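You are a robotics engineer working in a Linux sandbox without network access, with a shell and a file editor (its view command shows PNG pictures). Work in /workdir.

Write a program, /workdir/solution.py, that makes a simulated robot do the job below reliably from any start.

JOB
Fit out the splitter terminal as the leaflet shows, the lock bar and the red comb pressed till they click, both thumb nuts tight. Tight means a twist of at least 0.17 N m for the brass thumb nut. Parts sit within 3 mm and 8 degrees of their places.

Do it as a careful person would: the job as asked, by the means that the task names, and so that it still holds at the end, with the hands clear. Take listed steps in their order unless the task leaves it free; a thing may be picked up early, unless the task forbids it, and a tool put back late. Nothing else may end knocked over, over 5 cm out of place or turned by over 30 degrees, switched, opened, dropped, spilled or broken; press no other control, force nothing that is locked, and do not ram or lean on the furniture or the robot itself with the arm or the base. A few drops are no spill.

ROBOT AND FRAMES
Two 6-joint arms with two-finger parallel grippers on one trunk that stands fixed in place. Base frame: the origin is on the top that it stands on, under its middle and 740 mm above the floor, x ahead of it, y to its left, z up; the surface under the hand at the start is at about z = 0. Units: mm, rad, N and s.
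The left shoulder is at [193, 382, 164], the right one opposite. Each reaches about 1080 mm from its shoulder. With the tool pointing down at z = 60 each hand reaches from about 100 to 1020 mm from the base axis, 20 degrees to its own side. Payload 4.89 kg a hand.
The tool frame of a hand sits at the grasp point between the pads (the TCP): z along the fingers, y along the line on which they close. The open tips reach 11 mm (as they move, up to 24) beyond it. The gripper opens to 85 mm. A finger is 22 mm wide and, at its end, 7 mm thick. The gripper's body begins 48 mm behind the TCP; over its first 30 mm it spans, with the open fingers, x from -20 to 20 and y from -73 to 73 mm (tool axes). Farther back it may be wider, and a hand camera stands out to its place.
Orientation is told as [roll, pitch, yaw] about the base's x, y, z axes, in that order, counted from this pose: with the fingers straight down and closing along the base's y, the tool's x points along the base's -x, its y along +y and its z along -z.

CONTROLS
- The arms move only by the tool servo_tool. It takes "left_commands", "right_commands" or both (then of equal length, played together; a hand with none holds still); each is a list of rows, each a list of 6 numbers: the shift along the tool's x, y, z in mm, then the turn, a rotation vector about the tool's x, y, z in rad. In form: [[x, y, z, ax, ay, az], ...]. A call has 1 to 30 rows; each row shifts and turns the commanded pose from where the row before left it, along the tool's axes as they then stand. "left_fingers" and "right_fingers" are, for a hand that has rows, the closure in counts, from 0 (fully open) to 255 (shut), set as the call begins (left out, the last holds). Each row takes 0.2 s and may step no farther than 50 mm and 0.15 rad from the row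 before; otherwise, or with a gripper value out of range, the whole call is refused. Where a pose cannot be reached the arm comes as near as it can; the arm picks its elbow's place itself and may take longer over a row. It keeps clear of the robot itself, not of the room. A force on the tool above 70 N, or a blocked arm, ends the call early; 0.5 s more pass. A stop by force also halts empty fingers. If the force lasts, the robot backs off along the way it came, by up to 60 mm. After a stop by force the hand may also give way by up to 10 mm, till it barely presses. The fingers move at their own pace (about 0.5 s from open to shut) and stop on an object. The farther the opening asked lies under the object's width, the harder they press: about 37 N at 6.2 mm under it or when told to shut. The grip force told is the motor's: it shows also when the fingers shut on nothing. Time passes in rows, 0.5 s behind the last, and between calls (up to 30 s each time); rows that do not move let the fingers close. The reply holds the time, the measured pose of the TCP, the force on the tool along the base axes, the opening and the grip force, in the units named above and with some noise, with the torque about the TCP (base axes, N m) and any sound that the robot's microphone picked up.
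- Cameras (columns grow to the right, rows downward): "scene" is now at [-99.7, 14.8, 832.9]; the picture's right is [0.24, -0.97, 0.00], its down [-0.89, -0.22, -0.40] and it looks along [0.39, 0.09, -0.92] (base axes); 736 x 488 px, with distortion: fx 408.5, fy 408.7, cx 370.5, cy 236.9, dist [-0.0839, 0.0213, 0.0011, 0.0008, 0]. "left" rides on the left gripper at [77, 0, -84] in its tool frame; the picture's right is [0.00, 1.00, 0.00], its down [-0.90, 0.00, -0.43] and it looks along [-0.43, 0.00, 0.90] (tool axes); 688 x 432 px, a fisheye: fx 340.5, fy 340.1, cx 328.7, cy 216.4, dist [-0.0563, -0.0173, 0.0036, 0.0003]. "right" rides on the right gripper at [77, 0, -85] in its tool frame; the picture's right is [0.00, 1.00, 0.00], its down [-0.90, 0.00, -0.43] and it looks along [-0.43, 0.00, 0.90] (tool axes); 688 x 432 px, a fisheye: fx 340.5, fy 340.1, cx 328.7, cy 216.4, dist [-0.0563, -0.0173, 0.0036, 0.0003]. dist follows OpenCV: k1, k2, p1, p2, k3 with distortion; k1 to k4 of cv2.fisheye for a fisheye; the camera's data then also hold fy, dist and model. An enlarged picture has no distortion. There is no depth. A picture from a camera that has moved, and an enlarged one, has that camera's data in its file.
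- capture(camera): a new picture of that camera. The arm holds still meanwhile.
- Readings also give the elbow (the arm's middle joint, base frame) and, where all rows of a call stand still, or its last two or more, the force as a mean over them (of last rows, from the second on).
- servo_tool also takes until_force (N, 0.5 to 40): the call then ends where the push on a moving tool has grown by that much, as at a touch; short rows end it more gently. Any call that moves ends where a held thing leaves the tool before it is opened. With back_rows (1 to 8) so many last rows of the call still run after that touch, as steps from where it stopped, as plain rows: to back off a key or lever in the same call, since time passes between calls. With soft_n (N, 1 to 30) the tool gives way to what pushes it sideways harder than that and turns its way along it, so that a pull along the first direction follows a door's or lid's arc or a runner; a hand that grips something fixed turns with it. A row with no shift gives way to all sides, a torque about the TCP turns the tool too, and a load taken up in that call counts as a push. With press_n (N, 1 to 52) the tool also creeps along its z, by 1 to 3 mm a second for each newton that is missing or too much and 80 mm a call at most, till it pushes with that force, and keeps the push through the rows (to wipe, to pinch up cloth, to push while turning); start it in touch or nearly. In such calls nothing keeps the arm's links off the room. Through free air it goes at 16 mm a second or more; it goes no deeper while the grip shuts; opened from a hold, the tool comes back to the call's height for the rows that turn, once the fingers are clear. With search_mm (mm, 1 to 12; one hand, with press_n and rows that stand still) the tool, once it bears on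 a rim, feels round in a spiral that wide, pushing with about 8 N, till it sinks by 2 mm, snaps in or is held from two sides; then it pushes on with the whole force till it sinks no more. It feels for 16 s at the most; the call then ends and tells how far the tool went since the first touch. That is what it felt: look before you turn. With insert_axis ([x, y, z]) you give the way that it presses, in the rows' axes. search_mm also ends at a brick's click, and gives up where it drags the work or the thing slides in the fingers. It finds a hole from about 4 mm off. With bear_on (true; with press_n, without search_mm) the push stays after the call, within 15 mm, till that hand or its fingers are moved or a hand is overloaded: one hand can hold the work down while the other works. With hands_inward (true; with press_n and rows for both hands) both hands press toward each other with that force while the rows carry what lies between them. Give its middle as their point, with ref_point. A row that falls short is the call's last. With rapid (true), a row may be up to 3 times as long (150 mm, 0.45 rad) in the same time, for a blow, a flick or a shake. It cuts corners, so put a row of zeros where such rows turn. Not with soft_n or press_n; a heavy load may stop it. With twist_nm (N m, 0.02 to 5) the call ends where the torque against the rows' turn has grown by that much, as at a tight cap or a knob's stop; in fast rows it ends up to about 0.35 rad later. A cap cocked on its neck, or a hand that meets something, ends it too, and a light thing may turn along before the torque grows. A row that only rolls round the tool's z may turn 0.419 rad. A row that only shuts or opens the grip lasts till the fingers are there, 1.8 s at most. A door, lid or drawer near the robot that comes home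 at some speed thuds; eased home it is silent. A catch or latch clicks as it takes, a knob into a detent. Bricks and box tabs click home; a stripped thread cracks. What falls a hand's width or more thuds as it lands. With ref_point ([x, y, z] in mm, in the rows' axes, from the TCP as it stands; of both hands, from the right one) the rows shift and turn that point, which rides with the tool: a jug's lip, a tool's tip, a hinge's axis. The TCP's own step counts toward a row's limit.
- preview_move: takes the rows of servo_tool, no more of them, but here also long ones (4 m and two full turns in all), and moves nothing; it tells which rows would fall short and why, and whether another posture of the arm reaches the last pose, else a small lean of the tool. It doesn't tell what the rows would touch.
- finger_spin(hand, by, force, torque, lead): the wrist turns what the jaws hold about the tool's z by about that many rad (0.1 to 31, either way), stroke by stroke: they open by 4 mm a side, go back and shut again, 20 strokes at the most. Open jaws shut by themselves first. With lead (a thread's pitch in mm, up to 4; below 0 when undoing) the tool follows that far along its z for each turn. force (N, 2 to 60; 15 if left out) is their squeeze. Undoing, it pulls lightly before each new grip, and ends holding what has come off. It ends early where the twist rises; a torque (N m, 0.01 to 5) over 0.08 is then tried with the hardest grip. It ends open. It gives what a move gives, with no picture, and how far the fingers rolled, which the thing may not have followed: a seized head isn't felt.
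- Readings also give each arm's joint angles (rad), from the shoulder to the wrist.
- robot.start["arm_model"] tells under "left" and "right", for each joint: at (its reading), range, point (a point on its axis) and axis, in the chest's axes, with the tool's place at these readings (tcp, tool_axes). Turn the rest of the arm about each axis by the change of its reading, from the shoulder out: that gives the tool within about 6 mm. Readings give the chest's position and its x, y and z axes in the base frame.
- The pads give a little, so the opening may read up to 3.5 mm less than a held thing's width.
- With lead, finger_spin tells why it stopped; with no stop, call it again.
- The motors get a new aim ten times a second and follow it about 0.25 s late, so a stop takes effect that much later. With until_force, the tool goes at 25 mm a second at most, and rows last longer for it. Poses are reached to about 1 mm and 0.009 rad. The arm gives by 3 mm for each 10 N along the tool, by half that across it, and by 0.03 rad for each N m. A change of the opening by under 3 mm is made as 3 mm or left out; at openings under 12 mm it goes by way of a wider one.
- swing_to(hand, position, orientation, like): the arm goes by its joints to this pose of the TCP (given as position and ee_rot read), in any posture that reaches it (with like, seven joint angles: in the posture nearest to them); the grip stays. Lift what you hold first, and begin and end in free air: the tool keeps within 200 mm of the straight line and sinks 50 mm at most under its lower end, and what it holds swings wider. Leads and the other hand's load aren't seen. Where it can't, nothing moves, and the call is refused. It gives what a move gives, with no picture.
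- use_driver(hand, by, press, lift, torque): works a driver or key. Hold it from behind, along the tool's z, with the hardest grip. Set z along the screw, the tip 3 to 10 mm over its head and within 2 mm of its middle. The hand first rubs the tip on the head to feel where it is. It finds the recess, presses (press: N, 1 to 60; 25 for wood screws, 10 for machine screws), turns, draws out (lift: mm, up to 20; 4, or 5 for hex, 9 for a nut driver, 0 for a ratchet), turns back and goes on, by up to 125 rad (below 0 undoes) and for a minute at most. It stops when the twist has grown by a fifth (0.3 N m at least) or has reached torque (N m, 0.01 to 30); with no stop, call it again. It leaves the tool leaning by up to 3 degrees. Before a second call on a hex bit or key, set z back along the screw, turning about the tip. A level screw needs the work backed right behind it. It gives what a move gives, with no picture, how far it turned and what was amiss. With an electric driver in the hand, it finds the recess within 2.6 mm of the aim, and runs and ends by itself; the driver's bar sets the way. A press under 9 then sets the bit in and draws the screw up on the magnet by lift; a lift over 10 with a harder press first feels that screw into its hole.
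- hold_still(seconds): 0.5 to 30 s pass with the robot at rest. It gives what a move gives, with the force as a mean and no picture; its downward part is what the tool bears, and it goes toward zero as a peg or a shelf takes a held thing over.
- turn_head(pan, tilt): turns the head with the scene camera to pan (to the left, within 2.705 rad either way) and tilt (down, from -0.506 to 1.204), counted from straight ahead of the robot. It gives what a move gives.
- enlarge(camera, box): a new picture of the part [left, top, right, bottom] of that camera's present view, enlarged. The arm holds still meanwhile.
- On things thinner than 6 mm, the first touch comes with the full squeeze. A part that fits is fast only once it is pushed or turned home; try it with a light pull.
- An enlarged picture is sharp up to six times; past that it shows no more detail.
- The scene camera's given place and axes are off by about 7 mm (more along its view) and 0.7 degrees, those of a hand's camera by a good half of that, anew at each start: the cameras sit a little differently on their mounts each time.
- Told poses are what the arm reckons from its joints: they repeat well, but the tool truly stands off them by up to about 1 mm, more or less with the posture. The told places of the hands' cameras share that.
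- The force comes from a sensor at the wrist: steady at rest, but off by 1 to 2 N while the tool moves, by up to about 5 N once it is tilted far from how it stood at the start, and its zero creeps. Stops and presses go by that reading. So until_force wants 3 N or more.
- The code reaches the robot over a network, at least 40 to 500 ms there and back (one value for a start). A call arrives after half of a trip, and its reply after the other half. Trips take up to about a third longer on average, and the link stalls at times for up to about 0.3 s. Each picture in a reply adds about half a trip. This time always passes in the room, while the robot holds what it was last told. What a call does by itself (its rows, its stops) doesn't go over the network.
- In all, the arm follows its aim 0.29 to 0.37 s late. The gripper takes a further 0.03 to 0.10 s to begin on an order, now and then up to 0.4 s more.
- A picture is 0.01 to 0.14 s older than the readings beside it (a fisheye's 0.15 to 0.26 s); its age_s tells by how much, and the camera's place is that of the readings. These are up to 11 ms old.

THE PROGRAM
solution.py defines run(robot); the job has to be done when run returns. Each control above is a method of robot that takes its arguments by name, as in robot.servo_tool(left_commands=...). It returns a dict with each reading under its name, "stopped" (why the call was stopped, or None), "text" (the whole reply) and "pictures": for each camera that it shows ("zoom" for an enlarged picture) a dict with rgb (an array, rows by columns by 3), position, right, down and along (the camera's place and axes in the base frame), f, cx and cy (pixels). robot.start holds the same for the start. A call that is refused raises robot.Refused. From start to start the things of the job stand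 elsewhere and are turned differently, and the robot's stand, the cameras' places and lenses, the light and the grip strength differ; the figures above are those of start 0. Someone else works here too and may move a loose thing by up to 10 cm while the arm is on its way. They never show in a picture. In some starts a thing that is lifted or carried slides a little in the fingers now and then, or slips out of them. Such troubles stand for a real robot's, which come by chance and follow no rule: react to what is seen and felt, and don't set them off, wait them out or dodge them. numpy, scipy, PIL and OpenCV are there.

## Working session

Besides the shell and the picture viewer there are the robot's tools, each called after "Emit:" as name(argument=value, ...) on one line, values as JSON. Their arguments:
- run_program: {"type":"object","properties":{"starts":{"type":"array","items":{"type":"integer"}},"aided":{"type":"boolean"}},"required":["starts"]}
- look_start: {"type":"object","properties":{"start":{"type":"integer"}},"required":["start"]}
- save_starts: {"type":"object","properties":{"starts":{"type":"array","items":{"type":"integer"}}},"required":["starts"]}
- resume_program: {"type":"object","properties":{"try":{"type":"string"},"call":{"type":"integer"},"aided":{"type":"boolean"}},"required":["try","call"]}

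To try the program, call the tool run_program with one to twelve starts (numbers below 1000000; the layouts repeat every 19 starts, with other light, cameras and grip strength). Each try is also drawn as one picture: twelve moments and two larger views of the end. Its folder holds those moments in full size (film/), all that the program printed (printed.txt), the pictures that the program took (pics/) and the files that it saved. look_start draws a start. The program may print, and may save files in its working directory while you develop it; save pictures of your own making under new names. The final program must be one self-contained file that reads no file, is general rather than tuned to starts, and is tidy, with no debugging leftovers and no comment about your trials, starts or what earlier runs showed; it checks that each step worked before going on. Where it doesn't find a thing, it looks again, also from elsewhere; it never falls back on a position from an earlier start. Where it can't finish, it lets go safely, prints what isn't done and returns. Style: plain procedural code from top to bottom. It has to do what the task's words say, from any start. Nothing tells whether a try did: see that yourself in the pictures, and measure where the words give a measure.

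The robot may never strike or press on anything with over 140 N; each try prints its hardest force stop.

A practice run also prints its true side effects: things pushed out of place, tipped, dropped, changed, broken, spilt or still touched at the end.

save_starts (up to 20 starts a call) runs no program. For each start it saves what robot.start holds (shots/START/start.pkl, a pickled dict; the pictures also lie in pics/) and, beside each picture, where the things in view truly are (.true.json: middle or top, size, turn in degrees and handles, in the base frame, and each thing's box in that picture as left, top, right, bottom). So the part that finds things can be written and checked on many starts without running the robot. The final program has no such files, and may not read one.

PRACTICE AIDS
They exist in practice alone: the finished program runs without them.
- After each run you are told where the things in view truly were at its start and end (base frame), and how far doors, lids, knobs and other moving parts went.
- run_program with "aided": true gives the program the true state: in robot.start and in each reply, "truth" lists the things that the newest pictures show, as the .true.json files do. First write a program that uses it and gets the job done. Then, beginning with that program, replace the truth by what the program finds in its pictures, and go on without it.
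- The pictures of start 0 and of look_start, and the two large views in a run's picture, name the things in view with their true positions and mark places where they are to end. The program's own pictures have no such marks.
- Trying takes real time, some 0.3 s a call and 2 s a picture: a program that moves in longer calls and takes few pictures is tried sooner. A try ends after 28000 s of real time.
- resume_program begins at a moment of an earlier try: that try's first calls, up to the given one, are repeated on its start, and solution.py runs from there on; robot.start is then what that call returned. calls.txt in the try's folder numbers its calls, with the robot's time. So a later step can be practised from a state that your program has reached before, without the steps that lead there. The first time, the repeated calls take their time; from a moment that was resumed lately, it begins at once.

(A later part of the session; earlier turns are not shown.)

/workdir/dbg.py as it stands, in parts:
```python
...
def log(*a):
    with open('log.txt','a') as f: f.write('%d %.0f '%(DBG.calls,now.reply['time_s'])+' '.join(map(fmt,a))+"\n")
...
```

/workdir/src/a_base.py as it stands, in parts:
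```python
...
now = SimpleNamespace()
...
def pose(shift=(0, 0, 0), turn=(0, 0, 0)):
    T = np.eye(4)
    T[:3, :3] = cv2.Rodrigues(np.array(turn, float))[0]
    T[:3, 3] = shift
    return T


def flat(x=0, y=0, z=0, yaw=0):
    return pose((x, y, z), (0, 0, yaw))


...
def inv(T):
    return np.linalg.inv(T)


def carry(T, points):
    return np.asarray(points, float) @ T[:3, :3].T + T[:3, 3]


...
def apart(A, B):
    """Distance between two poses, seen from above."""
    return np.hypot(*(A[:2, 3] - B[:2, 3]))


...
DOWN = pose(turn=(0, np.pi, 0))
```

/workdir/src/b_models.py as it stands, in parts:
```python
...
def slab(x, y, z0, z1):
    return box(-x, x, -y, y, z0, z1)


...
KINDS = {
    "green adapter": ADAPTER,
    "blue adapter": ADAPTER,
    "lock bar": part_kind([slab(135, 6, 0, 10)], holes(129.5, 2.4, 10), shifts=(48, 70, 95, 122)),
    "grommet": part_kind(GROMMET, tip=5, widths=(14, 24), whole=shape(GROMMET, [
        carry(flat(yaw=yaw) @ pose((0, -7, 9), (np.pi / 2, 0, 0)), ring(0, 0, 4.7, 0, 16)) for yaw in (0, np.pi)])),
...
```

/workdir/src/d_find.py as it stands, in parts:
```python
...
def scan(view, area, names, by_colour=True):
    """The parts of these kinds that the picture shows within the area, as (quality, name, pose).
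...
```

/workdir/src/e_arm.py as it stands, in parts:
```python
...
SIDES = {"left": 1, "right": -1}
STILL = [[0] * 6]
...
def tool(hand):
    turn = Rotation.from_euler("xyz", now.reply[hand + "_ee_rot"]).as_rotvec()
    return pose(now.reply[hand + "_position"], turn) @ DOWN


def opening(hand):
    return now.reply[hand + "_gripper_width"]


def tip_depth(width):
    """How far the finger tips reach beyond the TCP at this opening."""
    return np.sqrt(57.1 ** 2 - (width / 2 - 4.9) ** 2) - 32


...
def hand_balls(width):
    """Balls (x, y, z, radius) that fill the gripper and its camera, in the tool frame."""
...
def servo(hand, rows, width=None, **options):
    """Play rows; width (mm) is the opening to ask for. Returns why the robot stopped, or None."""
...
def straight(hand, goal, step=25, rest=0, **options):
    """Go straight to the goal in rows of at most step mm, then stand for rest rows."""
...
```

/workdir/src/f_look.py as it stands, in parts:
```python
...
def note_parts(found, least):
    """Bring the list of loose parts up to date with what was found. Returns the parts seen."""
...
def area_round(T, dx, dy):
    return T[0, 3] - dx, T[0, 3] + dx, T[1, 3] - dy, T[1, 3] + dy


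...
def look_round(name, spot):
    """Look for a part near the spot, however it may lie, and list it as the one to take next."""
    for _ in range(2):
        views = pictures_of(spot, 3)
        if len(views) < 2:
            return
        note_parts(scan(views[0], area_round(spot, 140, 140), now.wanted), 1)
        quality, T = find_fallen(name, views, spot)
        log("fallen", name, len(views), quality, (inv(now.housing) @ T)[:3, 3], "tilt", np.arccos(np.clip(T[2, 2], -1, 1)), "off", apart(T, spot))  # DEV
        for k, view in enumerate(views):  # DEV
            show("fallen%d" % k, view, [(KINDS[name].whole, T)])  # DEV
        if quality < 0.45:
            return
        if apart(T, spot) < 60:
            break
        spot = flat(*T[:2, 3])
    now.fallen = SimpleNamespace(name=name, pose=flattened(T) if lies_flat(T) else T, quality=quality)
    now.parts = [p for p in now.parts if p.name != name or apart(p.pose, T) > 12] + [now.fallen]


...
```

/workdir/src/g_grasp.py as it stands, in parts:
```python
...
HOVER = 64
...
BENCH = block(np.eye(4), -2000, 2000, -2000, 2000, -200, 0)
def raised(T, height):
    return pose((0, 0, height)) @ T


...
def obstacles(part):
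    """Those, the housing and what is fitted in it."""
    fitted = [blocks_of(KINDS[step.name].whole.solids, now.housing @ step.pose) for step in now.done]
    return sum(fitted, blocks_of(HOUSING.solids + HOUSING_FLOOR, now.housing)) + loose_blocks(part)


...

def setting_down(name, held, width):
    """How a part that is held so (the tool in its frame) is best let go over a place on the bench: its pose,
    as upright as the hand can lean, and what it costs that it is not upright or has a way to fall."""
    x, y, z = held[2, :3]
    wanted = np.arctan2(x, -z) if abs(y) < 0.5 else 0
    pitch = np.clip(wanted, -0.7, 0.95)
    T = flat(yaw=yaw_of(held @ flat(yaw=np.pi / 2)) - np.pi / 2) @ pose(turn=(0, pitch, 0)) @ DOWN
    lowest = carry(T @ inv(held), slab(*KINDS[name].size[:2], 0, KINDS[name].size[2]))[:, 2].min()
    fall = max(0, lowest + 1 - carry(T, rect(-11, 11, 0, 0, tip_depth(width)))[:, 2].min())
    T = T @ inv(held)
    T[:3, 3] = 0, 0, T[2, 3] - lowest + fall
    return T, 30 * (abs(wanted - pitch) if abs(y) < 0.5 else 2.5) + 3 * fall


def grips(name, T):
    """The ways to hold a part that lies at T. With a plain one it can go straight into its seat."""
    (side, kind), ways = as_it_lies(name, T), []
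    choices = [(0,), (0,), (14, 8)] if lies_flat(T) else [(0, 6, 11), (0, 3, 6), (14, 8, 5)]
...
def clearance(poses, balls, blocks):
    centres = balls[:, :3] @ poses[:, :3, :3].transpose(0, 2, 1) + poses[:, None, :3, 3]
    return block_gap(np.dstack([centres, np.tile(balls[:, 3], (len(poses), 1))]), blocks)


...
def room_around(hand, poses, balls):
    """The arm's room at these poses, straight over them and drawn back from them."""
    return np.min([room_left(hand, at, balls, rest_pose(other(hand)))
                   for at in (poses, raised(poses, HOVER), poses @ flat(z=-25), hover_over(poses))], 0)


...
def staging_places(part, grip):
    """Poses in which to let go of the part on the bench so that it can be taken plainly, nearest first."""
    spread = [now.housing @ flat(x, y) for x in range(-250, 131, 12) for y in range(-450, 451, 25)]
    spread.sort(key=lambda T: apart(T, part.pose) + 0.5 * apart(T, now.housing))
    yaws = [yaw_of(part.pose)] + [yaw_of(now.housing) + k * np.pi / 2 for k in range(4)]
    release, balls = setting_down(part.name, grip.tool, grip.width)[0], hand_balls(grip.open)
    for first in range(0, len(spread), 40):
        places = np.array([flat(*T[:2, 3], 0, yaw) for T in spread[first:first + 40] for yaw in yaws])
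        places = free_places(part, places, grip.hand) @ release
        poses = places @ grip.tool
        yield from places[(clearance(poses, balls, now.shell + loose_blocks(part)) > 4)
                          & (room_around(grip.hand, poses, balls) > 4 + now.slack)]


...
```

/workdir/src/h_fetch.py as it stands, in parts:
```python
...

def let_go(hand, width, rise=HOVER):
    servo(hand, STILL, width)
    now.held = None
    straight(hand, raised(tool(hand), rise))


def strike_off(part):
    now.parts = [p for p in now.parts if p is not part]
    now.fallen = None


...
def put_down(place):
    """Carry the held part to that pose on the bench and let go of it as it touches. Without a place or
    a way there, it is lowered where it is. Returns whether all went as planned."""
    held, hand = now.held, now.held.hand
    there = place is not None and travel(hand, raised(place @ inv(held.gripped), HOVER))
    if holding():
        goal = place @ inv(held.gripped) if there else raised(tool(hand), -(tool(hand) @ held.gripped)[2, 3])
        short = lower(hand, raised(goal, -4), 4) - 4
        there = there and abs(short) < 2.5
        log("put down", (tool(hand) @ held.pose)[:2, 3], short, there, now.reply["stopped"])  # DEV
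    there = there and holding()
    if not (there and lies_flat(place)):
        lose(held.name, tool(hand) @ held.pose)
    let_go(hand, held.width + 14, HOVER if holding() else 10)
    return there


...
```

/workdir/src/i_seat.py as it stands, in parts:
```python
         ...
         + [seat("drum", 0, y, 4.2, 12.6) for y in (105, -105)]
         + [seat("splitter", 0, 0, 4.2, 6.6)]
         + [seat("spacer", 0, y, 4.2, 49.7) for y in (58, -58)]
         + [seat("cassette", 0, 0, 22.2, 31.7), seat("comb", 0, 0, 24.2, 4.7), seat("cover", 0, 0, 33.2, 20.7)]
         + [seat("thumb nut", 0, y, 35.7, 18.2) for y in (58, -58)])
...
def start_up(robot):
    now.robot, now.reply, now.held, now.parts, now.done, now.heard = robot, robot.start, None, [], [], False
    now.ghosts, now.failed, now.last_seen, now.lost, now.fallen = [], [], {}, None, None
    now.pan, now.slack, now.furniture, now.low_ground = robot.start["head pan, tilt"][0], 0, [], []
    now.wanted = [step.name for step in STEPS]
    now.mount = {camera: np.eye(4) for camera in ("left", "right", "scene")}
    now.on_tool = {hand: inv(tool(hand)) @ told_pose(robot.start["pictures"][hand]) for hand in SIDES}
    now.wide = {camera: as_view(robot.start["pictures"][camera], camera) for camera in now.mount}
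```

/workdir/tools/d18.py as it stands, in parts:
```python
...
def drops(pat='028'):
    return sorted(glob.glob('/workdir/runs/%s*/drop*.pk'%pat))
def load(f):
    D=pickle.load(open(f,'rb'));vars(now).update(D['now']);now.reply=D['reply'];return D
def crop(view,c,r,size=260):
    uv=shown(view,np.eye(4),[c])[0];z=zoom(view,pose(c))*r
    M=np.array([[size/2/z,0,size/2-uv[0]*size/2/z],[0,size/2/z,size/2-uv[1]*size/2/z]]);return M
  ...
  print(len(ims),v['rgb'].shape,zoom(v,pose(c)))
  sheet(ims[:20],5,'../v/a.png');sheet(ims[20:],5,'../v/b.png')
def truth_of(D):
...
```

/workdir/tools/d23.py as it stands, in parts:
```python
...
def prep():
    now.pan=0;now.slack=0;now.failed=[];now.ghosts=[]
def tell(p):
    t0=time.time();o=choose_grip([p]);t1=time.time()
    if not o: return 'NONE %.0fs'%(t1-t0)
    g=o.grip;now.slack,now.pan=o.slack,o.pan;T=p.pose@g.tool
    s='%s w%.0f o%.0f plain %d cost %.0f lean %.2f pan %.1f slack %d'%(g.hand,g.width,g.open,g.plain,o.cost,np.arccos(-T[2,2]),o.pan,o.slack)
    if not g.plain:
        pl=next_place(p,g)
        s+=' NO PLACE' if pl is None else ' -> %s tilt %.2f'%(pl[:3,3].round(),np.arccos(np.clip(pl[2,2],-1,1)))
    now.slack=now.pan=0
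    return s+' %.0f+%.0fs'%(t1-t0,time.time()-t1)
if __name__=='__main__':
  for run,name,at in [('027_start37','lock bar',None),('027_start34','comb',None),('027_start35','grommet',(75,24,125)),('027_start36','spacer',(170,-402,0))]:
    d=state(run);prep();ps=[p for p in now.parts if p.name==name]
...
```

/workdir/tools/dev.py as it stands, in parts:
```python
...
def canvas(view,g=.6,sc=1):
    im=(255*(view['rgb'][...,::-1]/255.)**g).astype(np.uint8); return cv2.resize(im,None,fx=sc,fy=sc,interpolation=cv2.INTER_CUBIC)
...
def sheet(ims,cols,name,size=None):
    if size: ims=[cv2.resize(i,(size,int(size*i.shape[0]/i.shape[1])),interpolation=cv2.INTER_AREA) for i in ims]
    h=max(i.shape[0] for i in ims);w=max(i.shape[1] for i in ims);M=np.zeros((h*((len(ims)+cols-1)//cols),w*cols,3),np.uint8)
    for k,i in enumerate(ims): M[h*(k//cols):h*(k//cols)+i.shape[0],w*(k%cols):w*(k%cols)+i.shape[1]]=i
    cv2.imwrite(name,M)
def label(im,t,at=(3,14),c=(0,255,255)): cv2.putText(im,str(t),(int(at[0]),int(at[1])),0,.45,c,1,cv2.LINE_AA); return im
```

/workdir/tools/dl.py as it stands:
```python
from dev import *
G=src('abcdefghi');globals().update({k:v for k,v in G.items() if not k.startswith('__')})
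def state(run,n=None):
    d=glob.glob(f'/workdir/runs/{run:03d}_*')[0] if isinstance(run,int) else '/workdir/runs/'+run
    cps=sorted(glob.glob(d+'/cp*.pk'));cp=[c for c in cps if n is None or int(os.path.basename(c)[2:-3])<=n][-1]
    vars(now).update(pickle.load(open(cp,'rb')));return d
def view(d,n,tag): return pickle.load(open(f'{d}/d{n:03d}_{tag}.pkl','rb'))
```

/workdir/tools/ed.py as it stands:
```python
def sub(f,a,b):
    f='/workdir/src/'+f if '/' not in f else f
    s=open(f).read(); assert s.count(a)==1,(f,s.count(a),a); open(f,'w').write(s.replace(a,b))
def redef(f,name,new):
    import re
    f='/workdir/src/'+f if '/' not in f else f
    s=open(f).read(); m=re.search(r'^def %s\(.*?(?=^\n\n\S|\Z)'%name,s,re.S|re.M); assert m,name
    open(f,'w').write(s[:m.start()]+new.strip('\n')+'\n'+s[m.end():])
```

```bash
cd /workdir; cat > tools/lf.py <<'EOF'
import sys,glob
d=glob.glob('/workdir/runs/'+sys.argv[1]+'*')[0];a=int(sys.argv[2]) if len(sys.argv)>2 else 0;b=int(sys.argv[3]) if len(sys.argv)>3 else 99999
for l in open(d+'/log.txt'):
    w=l.split(' ',2);t=w[2].strip();k=t.split()[0]
    if not a<=int(w[0])<=b or k in('grip','load','seat','seated','calibrated','housing','look','TEXT','spin','slid','LEAD-IN') or t.startswith("[('"): continue
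    if k=='take' and 'True' in t: continue
    if k=='insert': t='insert '+t.split('short')[1].split()[0]
    if k=='take' and 'failed' not in t: t=t.split('[')[0]
    t=t.replace('; the commanded pose is now the measured one','').replace('stopped in ','').replace(' adapter','').replace('CHECKPOINT','CP')
    if k=='put': t=t.split(' row')[0]
    print(w[0],t[:130])
EOF
python tools/lf.py 029_start35 | head -90
```

```text
38 by edges {'grommet'}
38 CP
52 insert -0.07
55 CP
69 insert 0.26
72 CP
83 FORCED DROP green [-83.99 -84.84 100.62]
99 fallen green 3 0.80 [-175.5 75.35 14.83] tilt 1.58 off 184.80
108 fallen green 3 0.65 [-180.51 67.03 13.99] tilt 1.58 off 9.71
108 choice left 34.40 48.40 34.96 lean 0.61 0 0
115 take green left False short 0.46 width 26.10 21.50 
118 put down [157.57 -95.01] 11.50 False
130 fallen green 3 0.86 [-178.06 24.41 10.18] tilt 0.01 off 0.82
130 choice right 27 41 9.20 lean 0.01 0 0
136 take green right False short 0.65 width 27.30 43.80 
139 put down [157.03 -93.99] 10.41 False
150 fallen green 3 0.87 [-177.88 25.85 10.12] tilt 0.02 off 0.21
150 choice right 27 41 9.13 lean 0.02 0 0
156 take green right False short 0.43 width 27.30 43.90 
159 put down [156.9 -94.27] 10.14 False
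170 fallen green 3 0.88 [-177.89 25.66 10.18] tilt 0.02 off 0.30
170 choice right 27 41 9.03 lean 0.02 0 0
176 take green right False short 0.91 width 27.30 43.50 
179 put down [157.24 -94.54] 10.10 False
190 fallen green 3 0.86 [-177.62 25.66 9.61] tilt 0.02 off 0.56
190 choice right 27 41 9.23 lean 0.02 0 0
196 take green right False short 0.72 width 27.30 43.80 
199 put down [157.04 -93.46] 9.73 False
210 fallen green 3 0.88 [-177.52 26.18 10.39] tilt 0.02 off 0.29
210 choice right 27 41 9.04 lean 0.02 0 0
216 take green right False short 0.73 width 27.30 43.80 
219 put down [157.27 -94.34] 10.63 False
230 fallen green 3 0.88 [-178.17 25.51 10.13] tilt 0.01 off 0.63
230 choice right 27 41 9.02 lean 0.01 0 0
236 take green right False short 0.22 width 27.30 43.30 
239 put down [156.93 -93.96] 10.06 False
250 fallen green 3 0.86 [-178.1 25.81 9.62] tilt 0.01 off 0.22
250 choice right 27 41 9.28 lean 0.01 0 0
256 take green right False short 0.66 width 27.30 44.20 
259 put down [157.14 -94.9 ] 9.56 False
270 fallen green 3 0.84 [-177.51 25.01 9.74] tilt 0.01 off 0.34
270 choice right 27 41 9.39 lean 0.01 0 0
276 take green right False short 0.86 width 27.30 43.90 
279 put down [156.87 -94.75] 9.96 False
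290 fallen green 3 0.90 [-178.23 25.07 10.02] tilt 0.02 off 0.30
290 choice right 27 41 8.88 lean 0.02 0 0
296 take green right False short 0.76 width 27.30 43.40 
299 put down [157.17 -93.68] 10.16 False
310 fallen green 3 0.88 [-177.95 25.94 10.41] tilt 0.02 off 0.26
310 choice right 27 41 9.07 lean 0.02 0 0
316 take green right False short 0.64 width 27.30 43.70 
319 put down [157.35 -93.95] 10.43 False
330 fallen green 3 0.81 [-177.5 26. 9.91] tilt 0.01 off 0.31
330 choice right 27 41 9.69 lean 0.01 0 0
336 take green right False short 0.27 width 27.30 43.50 
339 put down [156.77 -94.73] 9.85 False
350 fallen green 3 0.89 [-178.33 25.32 9.87] tilt 0.02 off 0.48
350 choice right 27 41 8.95 lean 0.02 0 0
356 take green right False short 0.45 width 27.30 43.80 
359 put down [157.37 -94.23] 9.59 False
370 fallen green 3 0.84 [-177.91 25.41 9.97] tilt 0.02 off 0.43
370 choice right 27 41 9.44 lean 0.02 0 0
376 take green right False short 0.82 width 27.30 44.20 
379 put down [157.44 -94.27] 10.10 False
390 fallen green 3 0.82 [-177.43 25.25 10.24] tilt 0.02 off 0.13
390 choice right 27 41 9.58 lean 0.02 0 0
396 take green right False short 0.27 width 27.30 43.40 
399 put down [156.73 -94.4 ] 10.17 False
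410 fallen green 3 0.87 [-178.39 25.3 9.98] tilt 0.02 off 0.28
410 choice right 27 41 9.18 lean 0.02 0 0
416 take green right False short 0.68 width 27.30 43.90 
419 put down [156.81 -94.25] 10.40 False
430 fallen green 3 0.85 [-178.15 25.63 10.18] tilt 0.05 off 0.26
430 choice right 27 41 9.32 lean 0.05 0 0
436 take green right False short 0.53 width 27.30 44.10 
439 put down [156.77 -94.24] 10.99 False
450 fallen green 3 0.87 [-178.04 25.26 10.17] tilt 0.01 off 0.15
450 choice right 27 41 9.18 lean 0.01 0 0
456 take green right False short 0.57 width 27.30 43.60 
459 put down [156.63 -94.09] 10.20 False
470 fallen green 3 0.87 [-177.87 25.7 9.64] tilt 0.03 off 0.38
470 choice right 27 41 9.14 lean 0.03 0 0
476 take green right False short 0.51 width 27.30 43.80 
479 put down [157.2 -94.13] 10.17 False
490 fallen green 3 0.87 [-178.03 25.65 10.21] tilt 0.02 off 0.40
490 choice right 27 41 9.19 lean 0.02 0 0
496 take green right False short 0.24 width 27.30 43.60 
499 put down [157.19 -94.76] 10.44 False
510 fallen green 3 0.89 [-177.96 25.03 10.3 ] tilt 0.02 off 0.34
510 choice right 27 41 8.96 lean 0.02 0 0
```

```bash
cd /workdir; python tools/lf.py 029_start34 | head -150 | cut -c1-110; cat > tools/mj.py <<'EOF'
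import sys,glob,cv2,os
sys.path.insert(0,'/workdir/tools')
from dev import *
for f in glob.glob('/workdir/v/*'): os.remove(f)
d=glob.glob('/workdir/runs/'+sys.argv[1]+'*')[0];cols=int(sys.argv[2]);size=int(sys.argv[3])
fs=[f for p in sys.argv[4:] for f in sorted(glob.glob(d+'/d'+p+'*.jpg'))]
sheet([label(cv2.imread(f),os.path.basename(f)[:-4]) for f in fs],cols,'/workdir/v/a.png',size)
EOF
python tools/mj.py 029_start35 3 480 099 108 130
```

```text
38 CP
52 insert -0.13
55 CP
67 FORCED DROP green [-57.47 113.71 95.86]
83 fallen green 3 0.64 [-36.79 85.35 4.34] tilt 0.02 off 35.66
83 choice left 27 41 18.79 lean 0.14 0 0
90 take green left False short 0.29 width 27.70 50.60 
93 put down [181.55 3.66] 0.43 True
109 insert 0.06
112 CP
124 FORCED DROP green [-35.42 -14.89 68.07]
140 fallen green 3 0.84 [-3.33 12.77 4.82] tilt 0.02 off 42.55
140 choice right 27 32 19.71 lean 0.14 0 0
147 take green right False short 0.57 width 27.20 50.80 
150 put down [180.61 -43.78] 0.71 True
166 insert 0.24
169 CP
180 FORCED DROP green [-16.13 -92.2 76.98]
195 fallen green 3 0.66 [42.36 -44.88 8.27] tilt 0.15 off 74.73
206 fallen green 3 0.84 [42.79 -45.05 8.61] tilt 0.18 off 0.46
206 choice right 34.40 48.40 24.27 lean 0.07 0 0
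213 take green right False short 0.75 width 34.40 50.80 
216 put down [442.69 -222.26] 1.30 True
232 insert 0.14
235 CP
247 FORCED DROP blue [-47.85 -32.85 93.71]
263 fallen blue 3 0.70 [-51.44 -28.47 4.6 ] tilt 0.01 off 5.19
263 choice right 34.40 48.40 18.99 lean 0.01 0 0
269 take blue right False short 0.36 width 34.40 50.90 
272 put down [180.41 -44.69] 0.24 True
289 insert 0.18
292 CP
307 insert 0.14
310 CP
321 FORCED DROP lock bar [-87.41 16.62 104.07]
336 fallen lock bar 3 0.74 [-73.43 6. 30.52] tilt 1.65 off 18.17
336 choice right 10.00 24.00 89.39 lean 0.14 0 0
342 take lock bar right False short 1.33 width 10.10 50.70 
345 put down [443.99 -71.59] 1.33 True
358 fallen lock bar 3 0.95 [111.62 -1.1 6.89] tilt 1.58 off 1.93
358 choice right 10.00 24.00 85.16 lean 0.01 0 0
365 take lock bar right False short 0.80 width 10.10 50.80 
368 put down [444.87 -71.65] 0.86 True
381 fallen lock bar 3 0.95 [111.76 0.38 6.94] tilt 1.57 off 1.19
381 choice right 10.00 24.00 85.13 lean 0.00 0 0
388 take lock bar right False short 0.73 width 10.10 51.00 
391 put down [444.88 -70.99] 0.64 True
404 fallen lock bar 3 0.94 [102.11 -0.78 6.91] tilt 1.57 off 8.75
404 choice right 10.00 24.00 85.11 lean 0.00 0 0
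411 take lock bar right False short 0.96 width 10.10 50.70 
414 put down [443.85 -71.67] 31.35 False
427 fallen lock bar 3 0.90 [106.91 -0.71 26.32] tilt 1.82 off 2.86
427 choice right 10.00 24.00 85.41 lean 0.28 0 0
434 take lock bar right False short 0.87 width 10.10 51.00 
437 put down [444.34 -71.19] 30.64 False
450 fallen lock bar 3 0.92 [106.88 -1.14 26.37] tilt 1.82 off 3.60
450 choice right 10.00 24.00 85.23 lean 0.28 0 0
457 take lock bar right False short 1.54 width 10.10 50.80 
460 put down [444.53 -71.06] 30.59 False
473 fallen lock bar 3 0.93 [114.33 -4.55 23.79] tilt 1.34 off 6.23
473 choice right 10.00 24.00 85.09 lean 0.26 0 0
480 take lock bar right False short 0.43 width 10.10 50.80 
483 put down [443.55 -71.37] 0.88 True
496 fallen lock bar 3 0.94 [103.25 -1.2 7.33] tilt 1.57 off 6.31
496 choice right 10.00 24.00 85.07 lean 0.00 0 0
503 take lock bar right False short 1.02 width 10.10 51.40 
507 put down [444.27 -72.23] 29.75 False
520 fallen lock bar 3 0.91 [106.13 -1.9 23.61] tilt 1.28 off 4.17
520 choice right 10.00 24.00 85.55 lean 0.32 0 0
527 take lock bar right False short 0.28 width 10.10 50.90 
530 put down [444.45 -70.66] 1.01 True
543 fallen lock bar 3 0.94 [101.31 -0.69 6.74] tilt 1.57 off 9.13
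543 choice right 10.00 24.00 85.16 lean 0.00 0 0
550 take lock bar right False short 0.61 width 10.10 51.20 
553 put down [444.96 -71.83] 0.78 True
566 fallen lock bar 3 0.84 [103.81 -3.33 6.86] tilt 1.57 off 7.61
566 choice right 10.00 24.00 86.06 lean 0.00 0 0
573 take lock bar right False short 0.64 width 10.10 50.70 
576 put down [444.87 -71.04] 29.87 False
589 fallen lock bar 3 0.93 [108.07 -0.84 26.23] tilt 1.80 off 2.94
589 choice right 10.00 24.00 85.07 lean 0.26 0 0
596 take lock bar right False short 0.49 width 10.10 51.00 
599 put down [444.24 -71.37] 30.60 False
612 fallen lock bar 3 0.93 [106.41 -1.14 26.07] tilt 1.80 off 3.89
612 choice right 10.00 24.00 85.07 lean 0.26 0 0
619 take lock bar right False short 0.75 width 10.10 50.40 
622 put down [444.04 -71.81] 29.99 False
635 fallen lock bar 3 0.93 [114.13 -5.06 23.88] tilt 1.34 off 6.23
635 choice right 10.00 24.00 85.08 lean 0.26 0 0
642 take lock bar right False short 0.40 width 10.10 50.20 
645 put down [444.36 -71.03] 0.90 True
658 fallen lock bar 3 0.95 [118.19 0.87 6.47] tilt 1.59 off 7.96
658 choice right 10.00 24.00 85.07 lean 0.02 0 0
665 take lock bar right False short 1.12 width 10.10 50.80 
668 put down [444.31 -70.91] 0.40 True
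681 fallen lock bar 3 0.94 [111.3 0.85 6.63] tilt 1.56 off 1.17
681 choice right 10.00 24.00 85.17 lean 0.01 0 0
688 take lock bar right False short 0.83 width 10.10 50.00 
691 put down [443.94 -70.85] 0.98 True
704 fallen lock bar 3 0.92 [101.18 -1.05 7.27] tilt 1.58 off 8.79
704 choice right 10.00 24.00 85.32 lean 0.01 0 0
711 take lock bar right False short 0.47 width 10.10 50.70 
714 put down [444.95 -70.97] 30.83 False
727 fallen lock bar 3 0.93 [105.88 0.35 26.42] tilt 1.82 off 4.96
727 choice right 10.00 24.00 85.19 lean 0.29 0 0
734 take lock bar right False short 1.28 width 10.10 50.80 
737 put down [444.87 -70.73] 31.42 False
750 fallen lock bar 3 0.93 [116.23 -6.25 23.85] tilt 1.35 off 8.79
750 choice right 10.00 24.00 85.06 lean 0.25 0 0
757 take lock bar right False short 0.63 width 10.10 51.00 
760 put down [444.16 -71.45] 0.72 True
773 fallen lock bar 3 0.94 [101.79 -1.41 6.89] tilt 1.57 off 8.38
773 choice right 10.00 24.00 85.13 lean 0.00 0 0
780 take lock bar right False short 0.57 width 10.10 50.50 
783 put down [444.27 -71.57] 30.31 False
796 fallen lock bar 3 0.92 [107.1 -0.23 26.29] tilt 1.80 off 3.07
796 choice right 10.00 24.00 85.21 lean 0.27 0 0
803 take lock bar right False short 0.75 width 10.10 50.90 
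806 put down [444.41 -71.32] 30.78 False
819 fallen lock bar 3 0.93 [116.32 -7.08 24.01] tilt 1.35 off 9.32
819 choice right 10.00 24.00 85.04 lean 0.26 0 0
826 take lock bar right False short 0.97 width 10.10 49.90 
829 put down [444.69 -71.54] 5.14 False
842 fallen lock bar 3 0.94 [112.01 -0.15 6.8 ] tilt 1.58 off 1.42
842 choice right 10.00 24.00 85.20 lean 0.01 0 0
849 take lock bar right False short 0.62 width 10.10 50.60 
852 put down [444.35 -71.07] 0.28 True
865 fallen lock bar 3 0.94 [113.01 0.88 7.36] tilt 1.58 off 2.83
865 choice right 10.00 24.00 85.12 lean 0.01 0 0
872 take lock bar right False short 0.95 width 10.10 51.00 
875 put down [443.81 -71.09] 0.94 True
888 fallen lock bar 3 0.85 [104.01 -2.41 6.74] tilt 1.58 off 6.29
888 choice right 10.00 24.00 85.98 lean 0.01 0 0
895 take lock bar right False short 1.52 width 10.10 50.50 
898 put down [444.86 -71.33] 30.43 False
911 fallen lock bar 3 0.93 [114.59 -4.67 24.19] tilt 1.35 off 6.06
911 choice right 10.00 24.00 85.04 lean 0.26 0 0
918 take lock bar right False short 0.60 width 10.10 50.40 
921 put down [444.49 -70.94] 1.01 True
934 fallen lock bar 3 0.94 [110.75 -0.14 6.74] tilt 1.56 off 0.66
934 choice right 10.00 24.00 85.16 lean 0.01 0 0
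941 take lock bar right False short 0.55 width 10.10 51.00 
944 put down [443.78 -71.09] 0.20 True
957 fallen lock bar 3 0.89 [110.93 -0.78 7.24] tilt 1.58 off 1.63
957 choice right 10.00 24.00 85.51 lean 0.01 0 0
964 take lock bar right False short 0.38 width 10.10 50.40 
967 put down [443.38 -71.46] 30.91 False
980 fallen lock bar 3 0.92 [116.11 -6.19 23.96] tilt 1.36 off 9.15
980 choice right 10.00 24.00 85.19 lean 0.25 0 0
987 take lock bar right False short 0.48 width 10.10 51.00 
```

View /workdir/v/a.png

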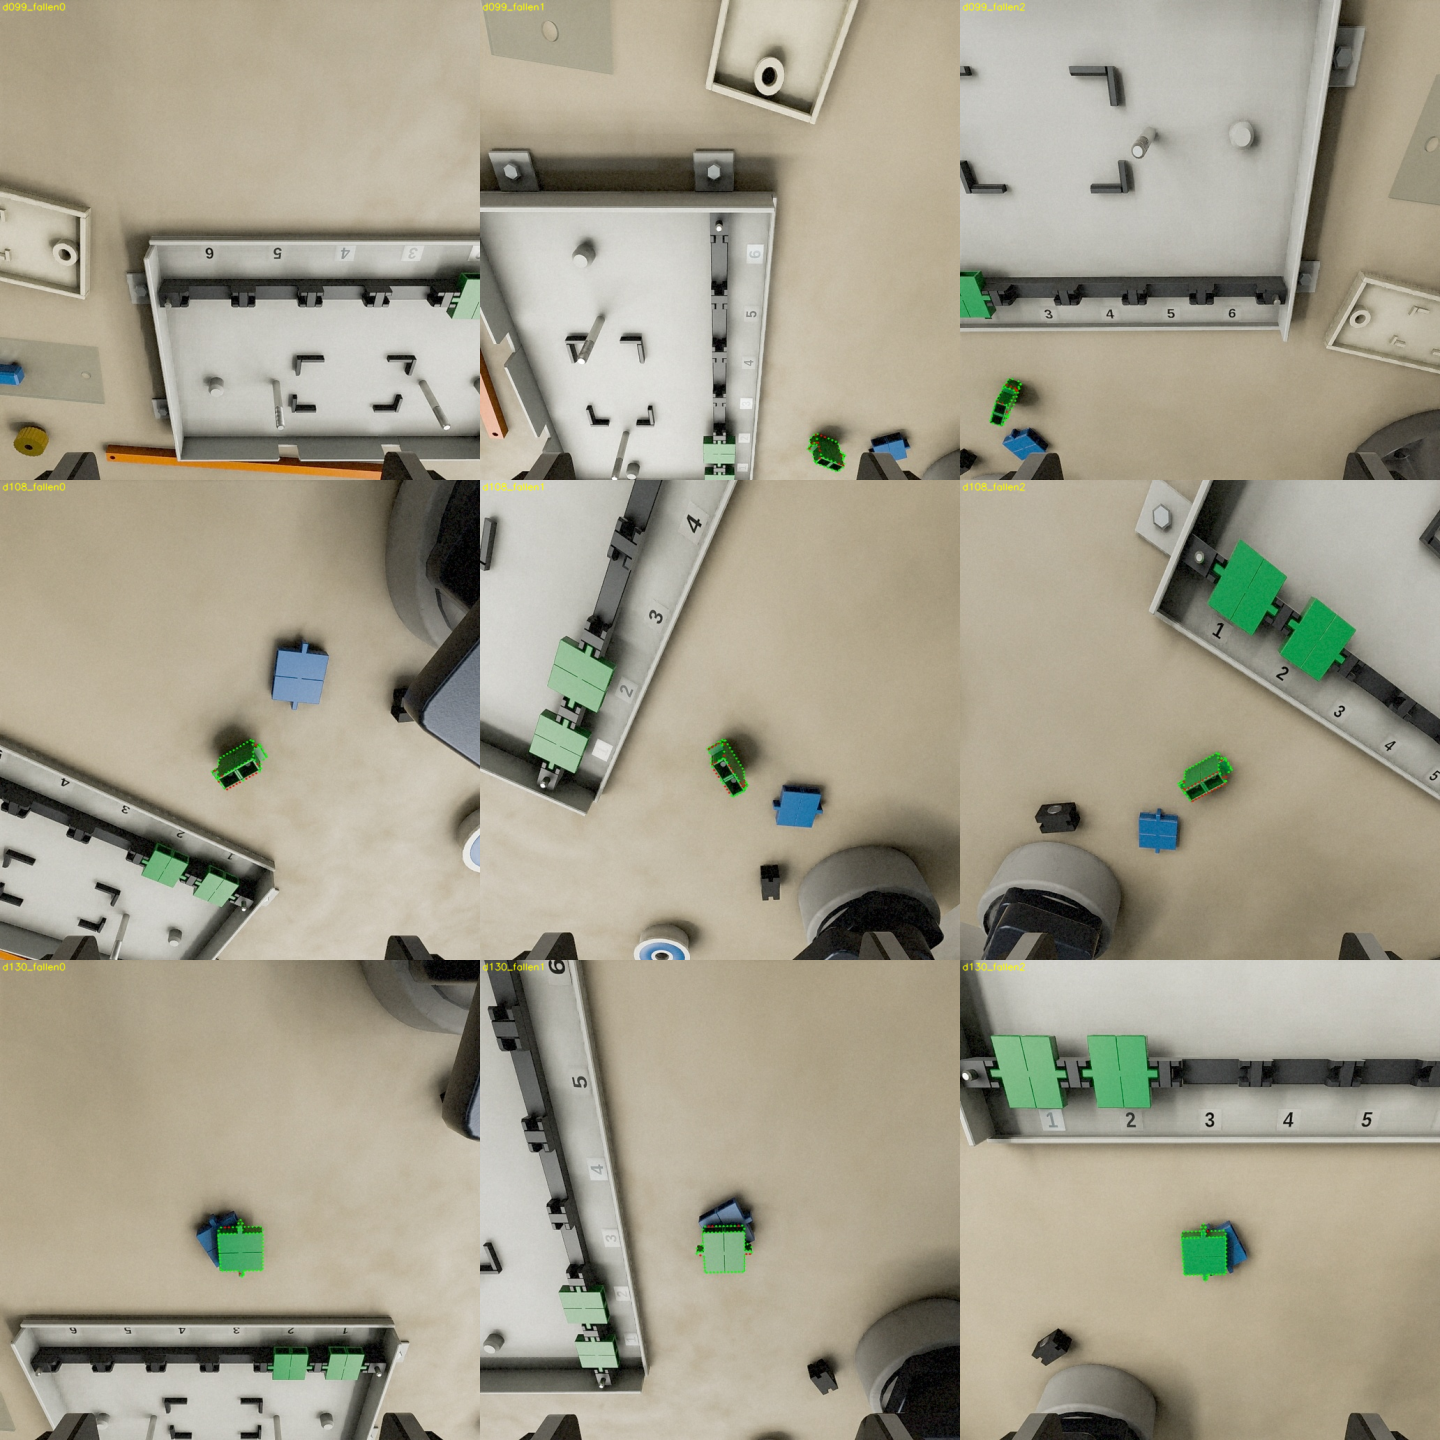

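```bash
cd /workdir; cat > /tmp/e1.py <<'EOF'
import sys; sys.path.insert(0,'/workdir/tools')
from ed import *
redef('g_grasp.py','setting_down','''
def setting_down(name, held, width):
    """How a part that is held so (the tool in its frame) is best let go over a place on the bench: its pose,
    as upright as the hand can lean, and what it costs that it is not upright or has a way to fall."""
    k = np.abs(held[:2, 2]).argmax()
    sideways = round(held[2, 1])            # held by top and underside, it can only be tipped over
    x, _, z = -np.sign(held[k, 2]) * held[k, :3] if sideways else held[2, :3]
    pitch = np.clip(np.arctan2(x, -z), -0.7, 0.95) if not sideways else np.clip(np.arctan2(x, -z), -0.3, 0.3)
    hand = pose(turn=(0.9 * sideways, 0, 0)) @ pose(turn=(0, pitch, 0)) @ DOWN
    T, (x, y, z) = hand @ inv(held), KINDS[name].size
    heights = carry(T, slab(x, y, 0, z))[:, 2]
    fall = max(0, heights.min() + 1 - carry(hand, slab(11, width / 2 + 7, 0, tip_depth(width)))[:, 2].min())
    T[:3, 3] = 0, 0, T[2, 3] - heights.min() + fall
    k = int(abs(T[2, 0]) > abs(T[2, 1]))
    T = flat(yaw=k * np.pi / 2 - np.arctan2(T[1, k], T[0, k])) @ T
    return T, 30 * np.arccos(np.clip(T[2, 2], -1, 1)) + (np.ptp(heights) - z) / 2 + 5 * fall + 20 * abs(sideways)
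''')
sub('g_grasp.py','''    spread.sort(key''','''    spread = [T for T in spread if all(apart(T, place) > 50 for place in now.spoilt)]
    spread.sort(key''')
redef('h_fetch.py','let_go','''
def let_go(hand, width, rise=HOVER):
    """Open the fingers and rise. A hand that lies on its side only eases its grip, and draws back first."""
    if abs(tool(hand)[2, 1]) > 0.4:
        servo(hand, STILL, min(width, opening(hand) + 5))
        straight(hand, tool(hand) @ flat(z=-25), 5)
    servo(hand, STILL, width)
    now.held = None
    straight(hand, raised(tool(hand), rise))
''')
sub('h_fetch.py','''        there = there and abs(short) < 2.5
''','''        now.spoilt += [place] * int(there and short > 5)
        there = there and abs(short) < 2.5
''')
sub('i_seat.py','now.ghosts, now.failed, now.last_seen, now.lost, now.fallen = [], [], {}, None, None','now.ghosts, now.failed, now.spoilt, now.last_seen, now.lost, now.fallen = [], [], [], {}, None, None')
sub('f_look.py','''        note_parts(scan(views[0], area_round(spot, 140, 140), now.wanted), 1)
''','''        found = scan(views[0], area_round(spot, 140, 140), now.wanted)
        note_parts(found, 1)
        note_parts([part for part in found if part[1] != name], 0.75)
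''')
sub('/workdir/tools/d23.py','now.ghosts=[]','now.ghosts=[];now.spoilt=[]')
EOF
python /tmp/e1.py; cd tools; cat > d26.py <<'EOF'
from d18 import *
from d23 import prep,tell
for f in drops('028'):
    g=f.replace('drop','found')
    if not os.path.exists(g): continue
    D=load(f);prep();p=pickle.load(open(g,'rb'));now.parts.append(p)
    print(f.split('start')[1][:-3].replace('/drop','.'),p.name[:7],'tilt %.2f'%np.arccos(np.clip(p.pose[2,2],-1,1)),tell(p),flush=True)
d=state('027_start37');prep();now.parts=[q for q in now.parts if q.name!='lock bar']
for name,T in [('lock bar',flat(170,0,6,1.57)@pose(turn=(1.57,0,0))),('cassette',flat(170,0,28,1.57)@pose(turn=(1.57,0,0))),('splitter',flat(170,0,23,1.57)@pose(turn=(-1.57,0,0))),('splitter',flat(170,0,14,1.57)@pose(turn=(3.14,0,0))),('comb',flat(170,0,7.5,1.57)@pose(turn=(3.14,0,0))),('grommet',flat(170,0,7,1.57)@pose(turn=(1.57,0,0))),('grommet',flat(170,0,16,1.57)@pose(turn=(3.14,0,0)))]:
    p=SimpleNamespace(name=name,pose=T,quality=1);print(name,tell(p))
EOF
OMP_NUM_THREADS=1 python d26.py
```

```text
19.0 green a tilt 0.01 left w0 o0 plain 0 cost 125 lean 0.01 pan 0.0 slack 0 -> [240. 240.   4.] tilt 0.01 2+1s
19.1 blue ad tilt 0.02 left w27 o41 plain 0 cost 14 lean 0.02 pan 0.0 slack 0 -> [383. -71.   0.] tilt 0.00 0+0s
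19.2 thumb n tilt 1.62 left w24 o38 plain 0 cost 35 lean 0.65 pan 0.0 slack 0 -> [131. 130.   0.] tilt 0.02 0+0s
19.3 spacer tilt 0.01 left w16 o30 plain 0 cost 23 lean 0.45 pan 0.0 slack 0 -> [312. 355.   0.] tilt 0.00 1+2s
19.6 spacer tilt 0.00 left w16 o30 plain 0 cost 21 lean 0.45 pan 0.0 slack 0 -> [312. 355.   0.] tilt 0.00 1+2s
21.0 drum tilt 3.13 right w52 o66 plain 0 cost 89 lean 0.69 pan 0.0 slack 0 -> [456. -20.  26.] tilt 1.49 1+0s
21.1 splitte tilt 0.10 right w46 o60 plain 0 cost 11 lean 0.10 pan 0.0 slack 0 -> [456. -45.   0.] tilt 0.00 0+0s
21.2 spacer tilt 1.57 right w0 o0 plain 0 cost 130 lean 0.22 pan 0.0 slack 0 NO PLACE 2+2s
21.3 comb tilt 0.15 right w24 o38 plain 0 cost 25 lean 0.15 pan 0.0 slack 0 -> [ 409. -220.    0.] tilt 0.00 0+0s
21.4 thumb n tilt 1.59 left w24 o38 plain 0 cost 37 lean 0.01 pan 0.0 slack 0 -> [300. 255.   7.] tilt 0.62 0+1s
21.5 thumb n tilt 0.87 right w24 o38 plain 0 cost 32 lean 0.10 pan 0.0 slack 0 -> [ 265. -245.    0.] tilt 0.02 0+0s
21.6 spacer tilt 1.56 right w0 o0 plain 0 cost 127 lean 0.01 pan 0.0 slack 0 -> [ 400. -344.   11.] tilt 1.56 1+5s
23.0 cassett tilt 0.61 right w0 o0 plain 0 cost 126 lean 0.61 pan 0.0 slack 0 NO PLACE 9+18s
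23.1 comb tilt 1.57 left w0 o0 plain 0 cost 127 lean 0.01 pan 0.0 slack 0 -> [300.  61.  17.] tilt 1.57 3+1s
23.2 cover tilt 2.49 right w0 o0 plain 0 cost 125 lean 0.66 pan 0.0 slack 0 NO PLACE 1+27s
23.3 thumb n tilt 3.13 left w24 o38 plain 0 cost 75 lean 0.70 pan 0.0 slack 0 -> [325. 255.  12.] tilt 1.49 1+2s
23.4 thumb n tilt 3.07 left w24 o38 plain 0 cost 76 lean 0.77 pan 0.0 slack 0 -> [325. 255.  12.] tilt 1.49 1+3s
24.0 blue ad tilt 0.22 right w27 o41 plain 0 cost 18 lean 0.26 pan 0.0 slack 0 -> [181.   5.   0.] tilt 0.00 1+0s
24.1 lock ba tilt 0.04 left w12 o26 plain 0 cost 12 lean 0.04 pan 0.0 slack 0 -> [181.  55.   0.] tilt 0.00 1+1s
24.2 splitte tilt 0.46 right w46 o60 plain 0 cost 28 lean 0.46 pan 0.0 slack 0 -> [169.   5.   0.] tilt 0.00 2+1s
24.3 comb tilt 0.02 right w24 o38 plain 1 cost -8 lean 0.02 pan 0.0 slack 0 2+0s
24.4 thumb n tilt 0.87 left w24 o38 plain 0 cost 34 lean 0.10 pan 0.0 slack 0 -> [ 193. -195.    0.] tilt 0.02 1+1s
24.5 thumb n tilt 0.87 left w24 o38 plain 0 cost 34 lean 0.10 pan 0.0 slack 0 -> [ 193. -195.    0.] tilt 0.02 0+1s
24.6 spacer tilt 1.58 right w16 o30 plain 0 cost 31 lean 0.46 pan 0.0 slack 0 -> [ 289. -245.    2.] tilt 0.17 1+1s
lock bar left w10 o24 plain 0 cost 70 lean 0.00 pan 0.0 slack 0 -> [109.  79.   5.] tilt 0.67 1+1s
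cassette left w11 o25 plain 0 cost 65 lean 0.00 pan 0.0 slack 0 -> [145.  79.  17.] tilt 0.67 1+1s
splitter left w14 o28 plain 0 cost 62 lean 0.00 pan 0.0 slack 0 -> [145.   4.  14.] tilt 0.67 1+0s
splitter left w46 o60 plain 0 cost 102 lean 0.70 pan 0.0 slack 0 -> [169. -21.  40.] tilt 1.49 1+0s
comb left w24 o38 plain 0 cost 84 lean 0.70 pan 0.0 slack 0 -> [169.   4.  20.] tilt 1.49 0+0s
grommet right w24 o38 plain 0 cost 34 lean 0.45 pan 0.0 slack 0 -> [169.   4.   1.] tilt 0.17 0+0s
grommet left w14 o28 plain 0 cost 75 lean 0.70 pan 0.0 slack 0 -> [169.   4.  12.] tilt 1.49 0+0s
```

```bash
cd /workdir/tools; cat > d27.py <<'EOF'
from d18 import *
from d23 import prep,tell
def why(p):
    ways=grips(p.name,p.pose);blocks=obstacles(p);best=[]
    for opened in {(w.width,w.open) for w in ways}:
        some=[w for w in ways if (w.width,w.open)==opened];poses=np.array([p.pose@w.tool for w in some])
        gaps=np.min([clearance(poses@flat(z=-back),hand_balls(width),blocks) for back,width in ((0,opened[0]),(0,opened[1]),(12,opened[1]),(25,opened[1]))],0)
        ok=(clearance(poses,hand_balls(opened[0]),[BENCH])>.5)&(poses[:,2,2]<-.57)
        if not ok.any(): print('   ',opened,'none clear of bench');continue
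        k=np.where(ok,gaps,-99).argmax();g=[clearance(poses[k][None],hand_balls(opened[1]),[b])[0] for b in blocks];j=np.argmin(g)
        print('   ',opened,len(some),'best gap %.1f'%gaps[k],'cost %.0f'%some[k].cost,'block',(inv(now.housing)@inv(blocks[j][0]))[:3,3],blocks[j][1],'room',[room_around(h,poses[k][None],hand_balls(opened[1]))[0].round() for h in SIDES])
if __name__=='__main__':
  ims=[]
  for tag in sys.argv[1:]:
    f='/workdir/runs/028_start%s/drop%s.pk'%tuple(tag.split('.'));D=load(f);prep();p=pickle.load(open(f.replace('drop','found'),'rb'));now.parts.append(p)
    print(tag,p.name,(inv(now.housing)@p.pose)[:3,3]);why(p);v=D['views'][0];c=p.pose[:3,3]
    M=crop(v,c,max(50,KINDS[p.name].size[0]*1.4),300);ims.append(label(cv2.warpAffine(canvas(v,.6),M,(300,300)),tag))
  sheet(ims,5,'../v/a.png')
EOF
rm -f ../v/*; OMP_NUM_THREADS=1 python d27.py 19.0 21.2 21.6 23.0 23.1
```

```text
19.0 green adapter [-26.   114.26   4.52]
    (34.4, 48.4) 76 best gap -3.7 cost 28 block [  0.  105.   10.9] [6.  6.  5.9] room [np.float64(-99.0), np.float64(23.0)]
    (27, 32) 76 best gap -2.8 cost 27 block [-23.5 138.4  18. ] [88.5  1.1 13. ] room [np.float64(71.0), np.float64(45.0)]
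    (34.4, 39.4) 76 best gap -4.3 cost 31 block [  0.  105.   10.9] [6.  6.  5.9] room [np.float64(-99.0), np.float64(23.0)]
    (27, 35) 76 best gap -4.2 cost 26 block [-23.5 138.4  18. ] [88.5  1.1 13. ] room [np.float64(71.0), np.float64(45.0)]
    (34.4, 42.4) 76 best gap -4.6 cost 30 block [  0.  105.   10.9] [6.  6.  5.9] room [np.float64(-99.0), np.float64(23.0)]
    (27, 41) 76 best gap -6.1 cost 24 block [-23.5 138.4  18. ] [88.5  1.1 13. ] room [np.float64(-99.0), np.float64(30.0)]
21.2 spacer [-97.91  -7.28  13.25]
    (np.float64(17.300000000000008), np.float64(25.300000000000008)) 138 best gap -0.9 cost 94 block [-83.  -21.   18.7] [12.7 13.5  4.6] room [np.float64(76.0), np.float64(77.0)]
    (np.float64(17.300000000000008), np.float64(22.300000000000008)) 138 best gap -0.5 cost 95 block [-83.  -21.   18.7] [12.7 13.5  4.6] room [np.float64(76.0), np.float64(77.0)]
    (np.float64(17.300000000000008), np.float64(31.300000000000008)) 138 best gap -1.8 cost 92 block [-83.  -21.   18.7] [12.7 13.5  4.6] room [np.float64(76.0), np.float64(77.0)]
    (np.float64(16.0), np.float64(21.0)) 138 best gap -7.7 cost 59 block [-83.   0.  29.] [135.   6.   5.] room [np.float64(84.0), np.float64(84.0)]
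    (np.float64(16.0), np.float64(24.0)) 138 best gap -7.5 cost 58 block [-83.   0.  29.] [135.   6.   5.] room [np.float64(84.0), np.float64(84.0)]
    (np.float64(16.0), np.float64(30.0)) 138 best gap -7.2 cost 56 block [-83.   0.  29.] [135.   6.   5.] room [np.float64(84.0), np.float64(84.0)]
21.6 spacer [  18.38 -306.1    11.41]
    (np.float64(17.300000000000008), np.float64(25.300000000000008)) 138 best gap -2.2 cost 92 block [   5.74 -259.76    7.68] [70.  28.   7.5] room [np.float64(-99.0), np.float64(-99.0)]
    (np.float64(17.300000000000008), np.float64(22.300000000000008)) 138 best gap -2.2 cost 93 block [   5.74 -259.76    7.68] [70.  28.   7.5] room [np.float64(-99.0), np.float64(-99.0)]
    (np.float64(17.300000000000008), np.float64(31.300000000000008)) 138 best gap -2.2 cost 90 block [   5.74 -259.76    7.68] [70.  28.   7.5] room [np.float64(-99.0), np.float64(-99.0)]
    (np.float64(16.0), np.float64(21.0)) 138 best gap -2.1 cost 78 block [   5.74 -259.76    7.68] [70.  28.   7.5] room [np.float64(-12.0), np.float64(-99.0)]
    (np.float64(16.0), np.float64(24.0)) 138 best gap -2.1 cost 77 block [   5.74 -259.76    7.68] [70.  28.   7.5] room [np.float64(-12.0), np.float64(-99.0)]
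    (np.float64(16.0), np.float64(30.0)) 138 best gap -2.1 cost 75 block [   5.74 -259.76    7.68] [70.  28.   7.5] room [np.float64(-12.0), np.float64(-99.0)]
23.0 cassette [-57.5  -43.33  20.71]
    (np.float64(56.0), np.float64(61.0)) 420 best gap -2.0 cost 32 block [   0.   -105.     23.45] [26.   10.92  0.75] room [np.float64(93.0), np.float64(93.0)]
    (np.float64(56.0), np.float64(64.0)) 420 best gap -2.7 cost 31 block [  0.  -58.   13.2] [8.   3.36 9.  ] room [np.float64(93.0), np.float64(93.0)]
    (np.float64(56.0), np.float64(70.0)) 420 best gap -4.9 cost 26 block [   0.   -105.     23.45] [26.   10.92  0.75] room [np.float64(93.0), np.float64(93.0)]
23.1 comb [-22.04  66.28  17.39]
    (np.float64(40.0), np.float64(45.0)) 168 best gap -0.1 cost 87 block [  0.   105.    23.45] [26.   10.92  0.75] room [np.float64(93.0), np.float64(93.0)]
    (np.float64(40.0), np.float64(48.0)) 168 best gap -0.6 cost 86 block [  0.   105.    23.45] [26.   10.92  0.75] room [np.float64(93.0), np.float64(93.0)]
    (np.float64(40.0), np.float64(54.0)) 168 best gap 0.2 cost 84 block [  0.   105.    23.45] [26.   10.92  0.75] room [np.float64(93.0), np.float64(93.0)]
    (np.float64(7.500000000000011), np.float64(15.50000000000001)) 168 best gap -1.1 cost 96 block [ 0.   58.   29.45] [ 2.95  2.95 24.45] room [np.float64(-99.0), np.float64(34.0)]
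    (np.float64(7.500000000000011), np.float64(12.50000000000001)) 168 best gap -0.3 cost 92 block [ 0.   58.   29.45] [ 2.95  2.95 24.45] room [np.float64(93.0), np.float64(53.0)]
    (np.float64(7.500000000000011), np.float64(21.50000000000001)) 168 best gap -1.8 cost 83 block [  0.   105.    23.45] [26.   10.92  0.75] room [np.float64(93.0), np.float64(83.0)]
```

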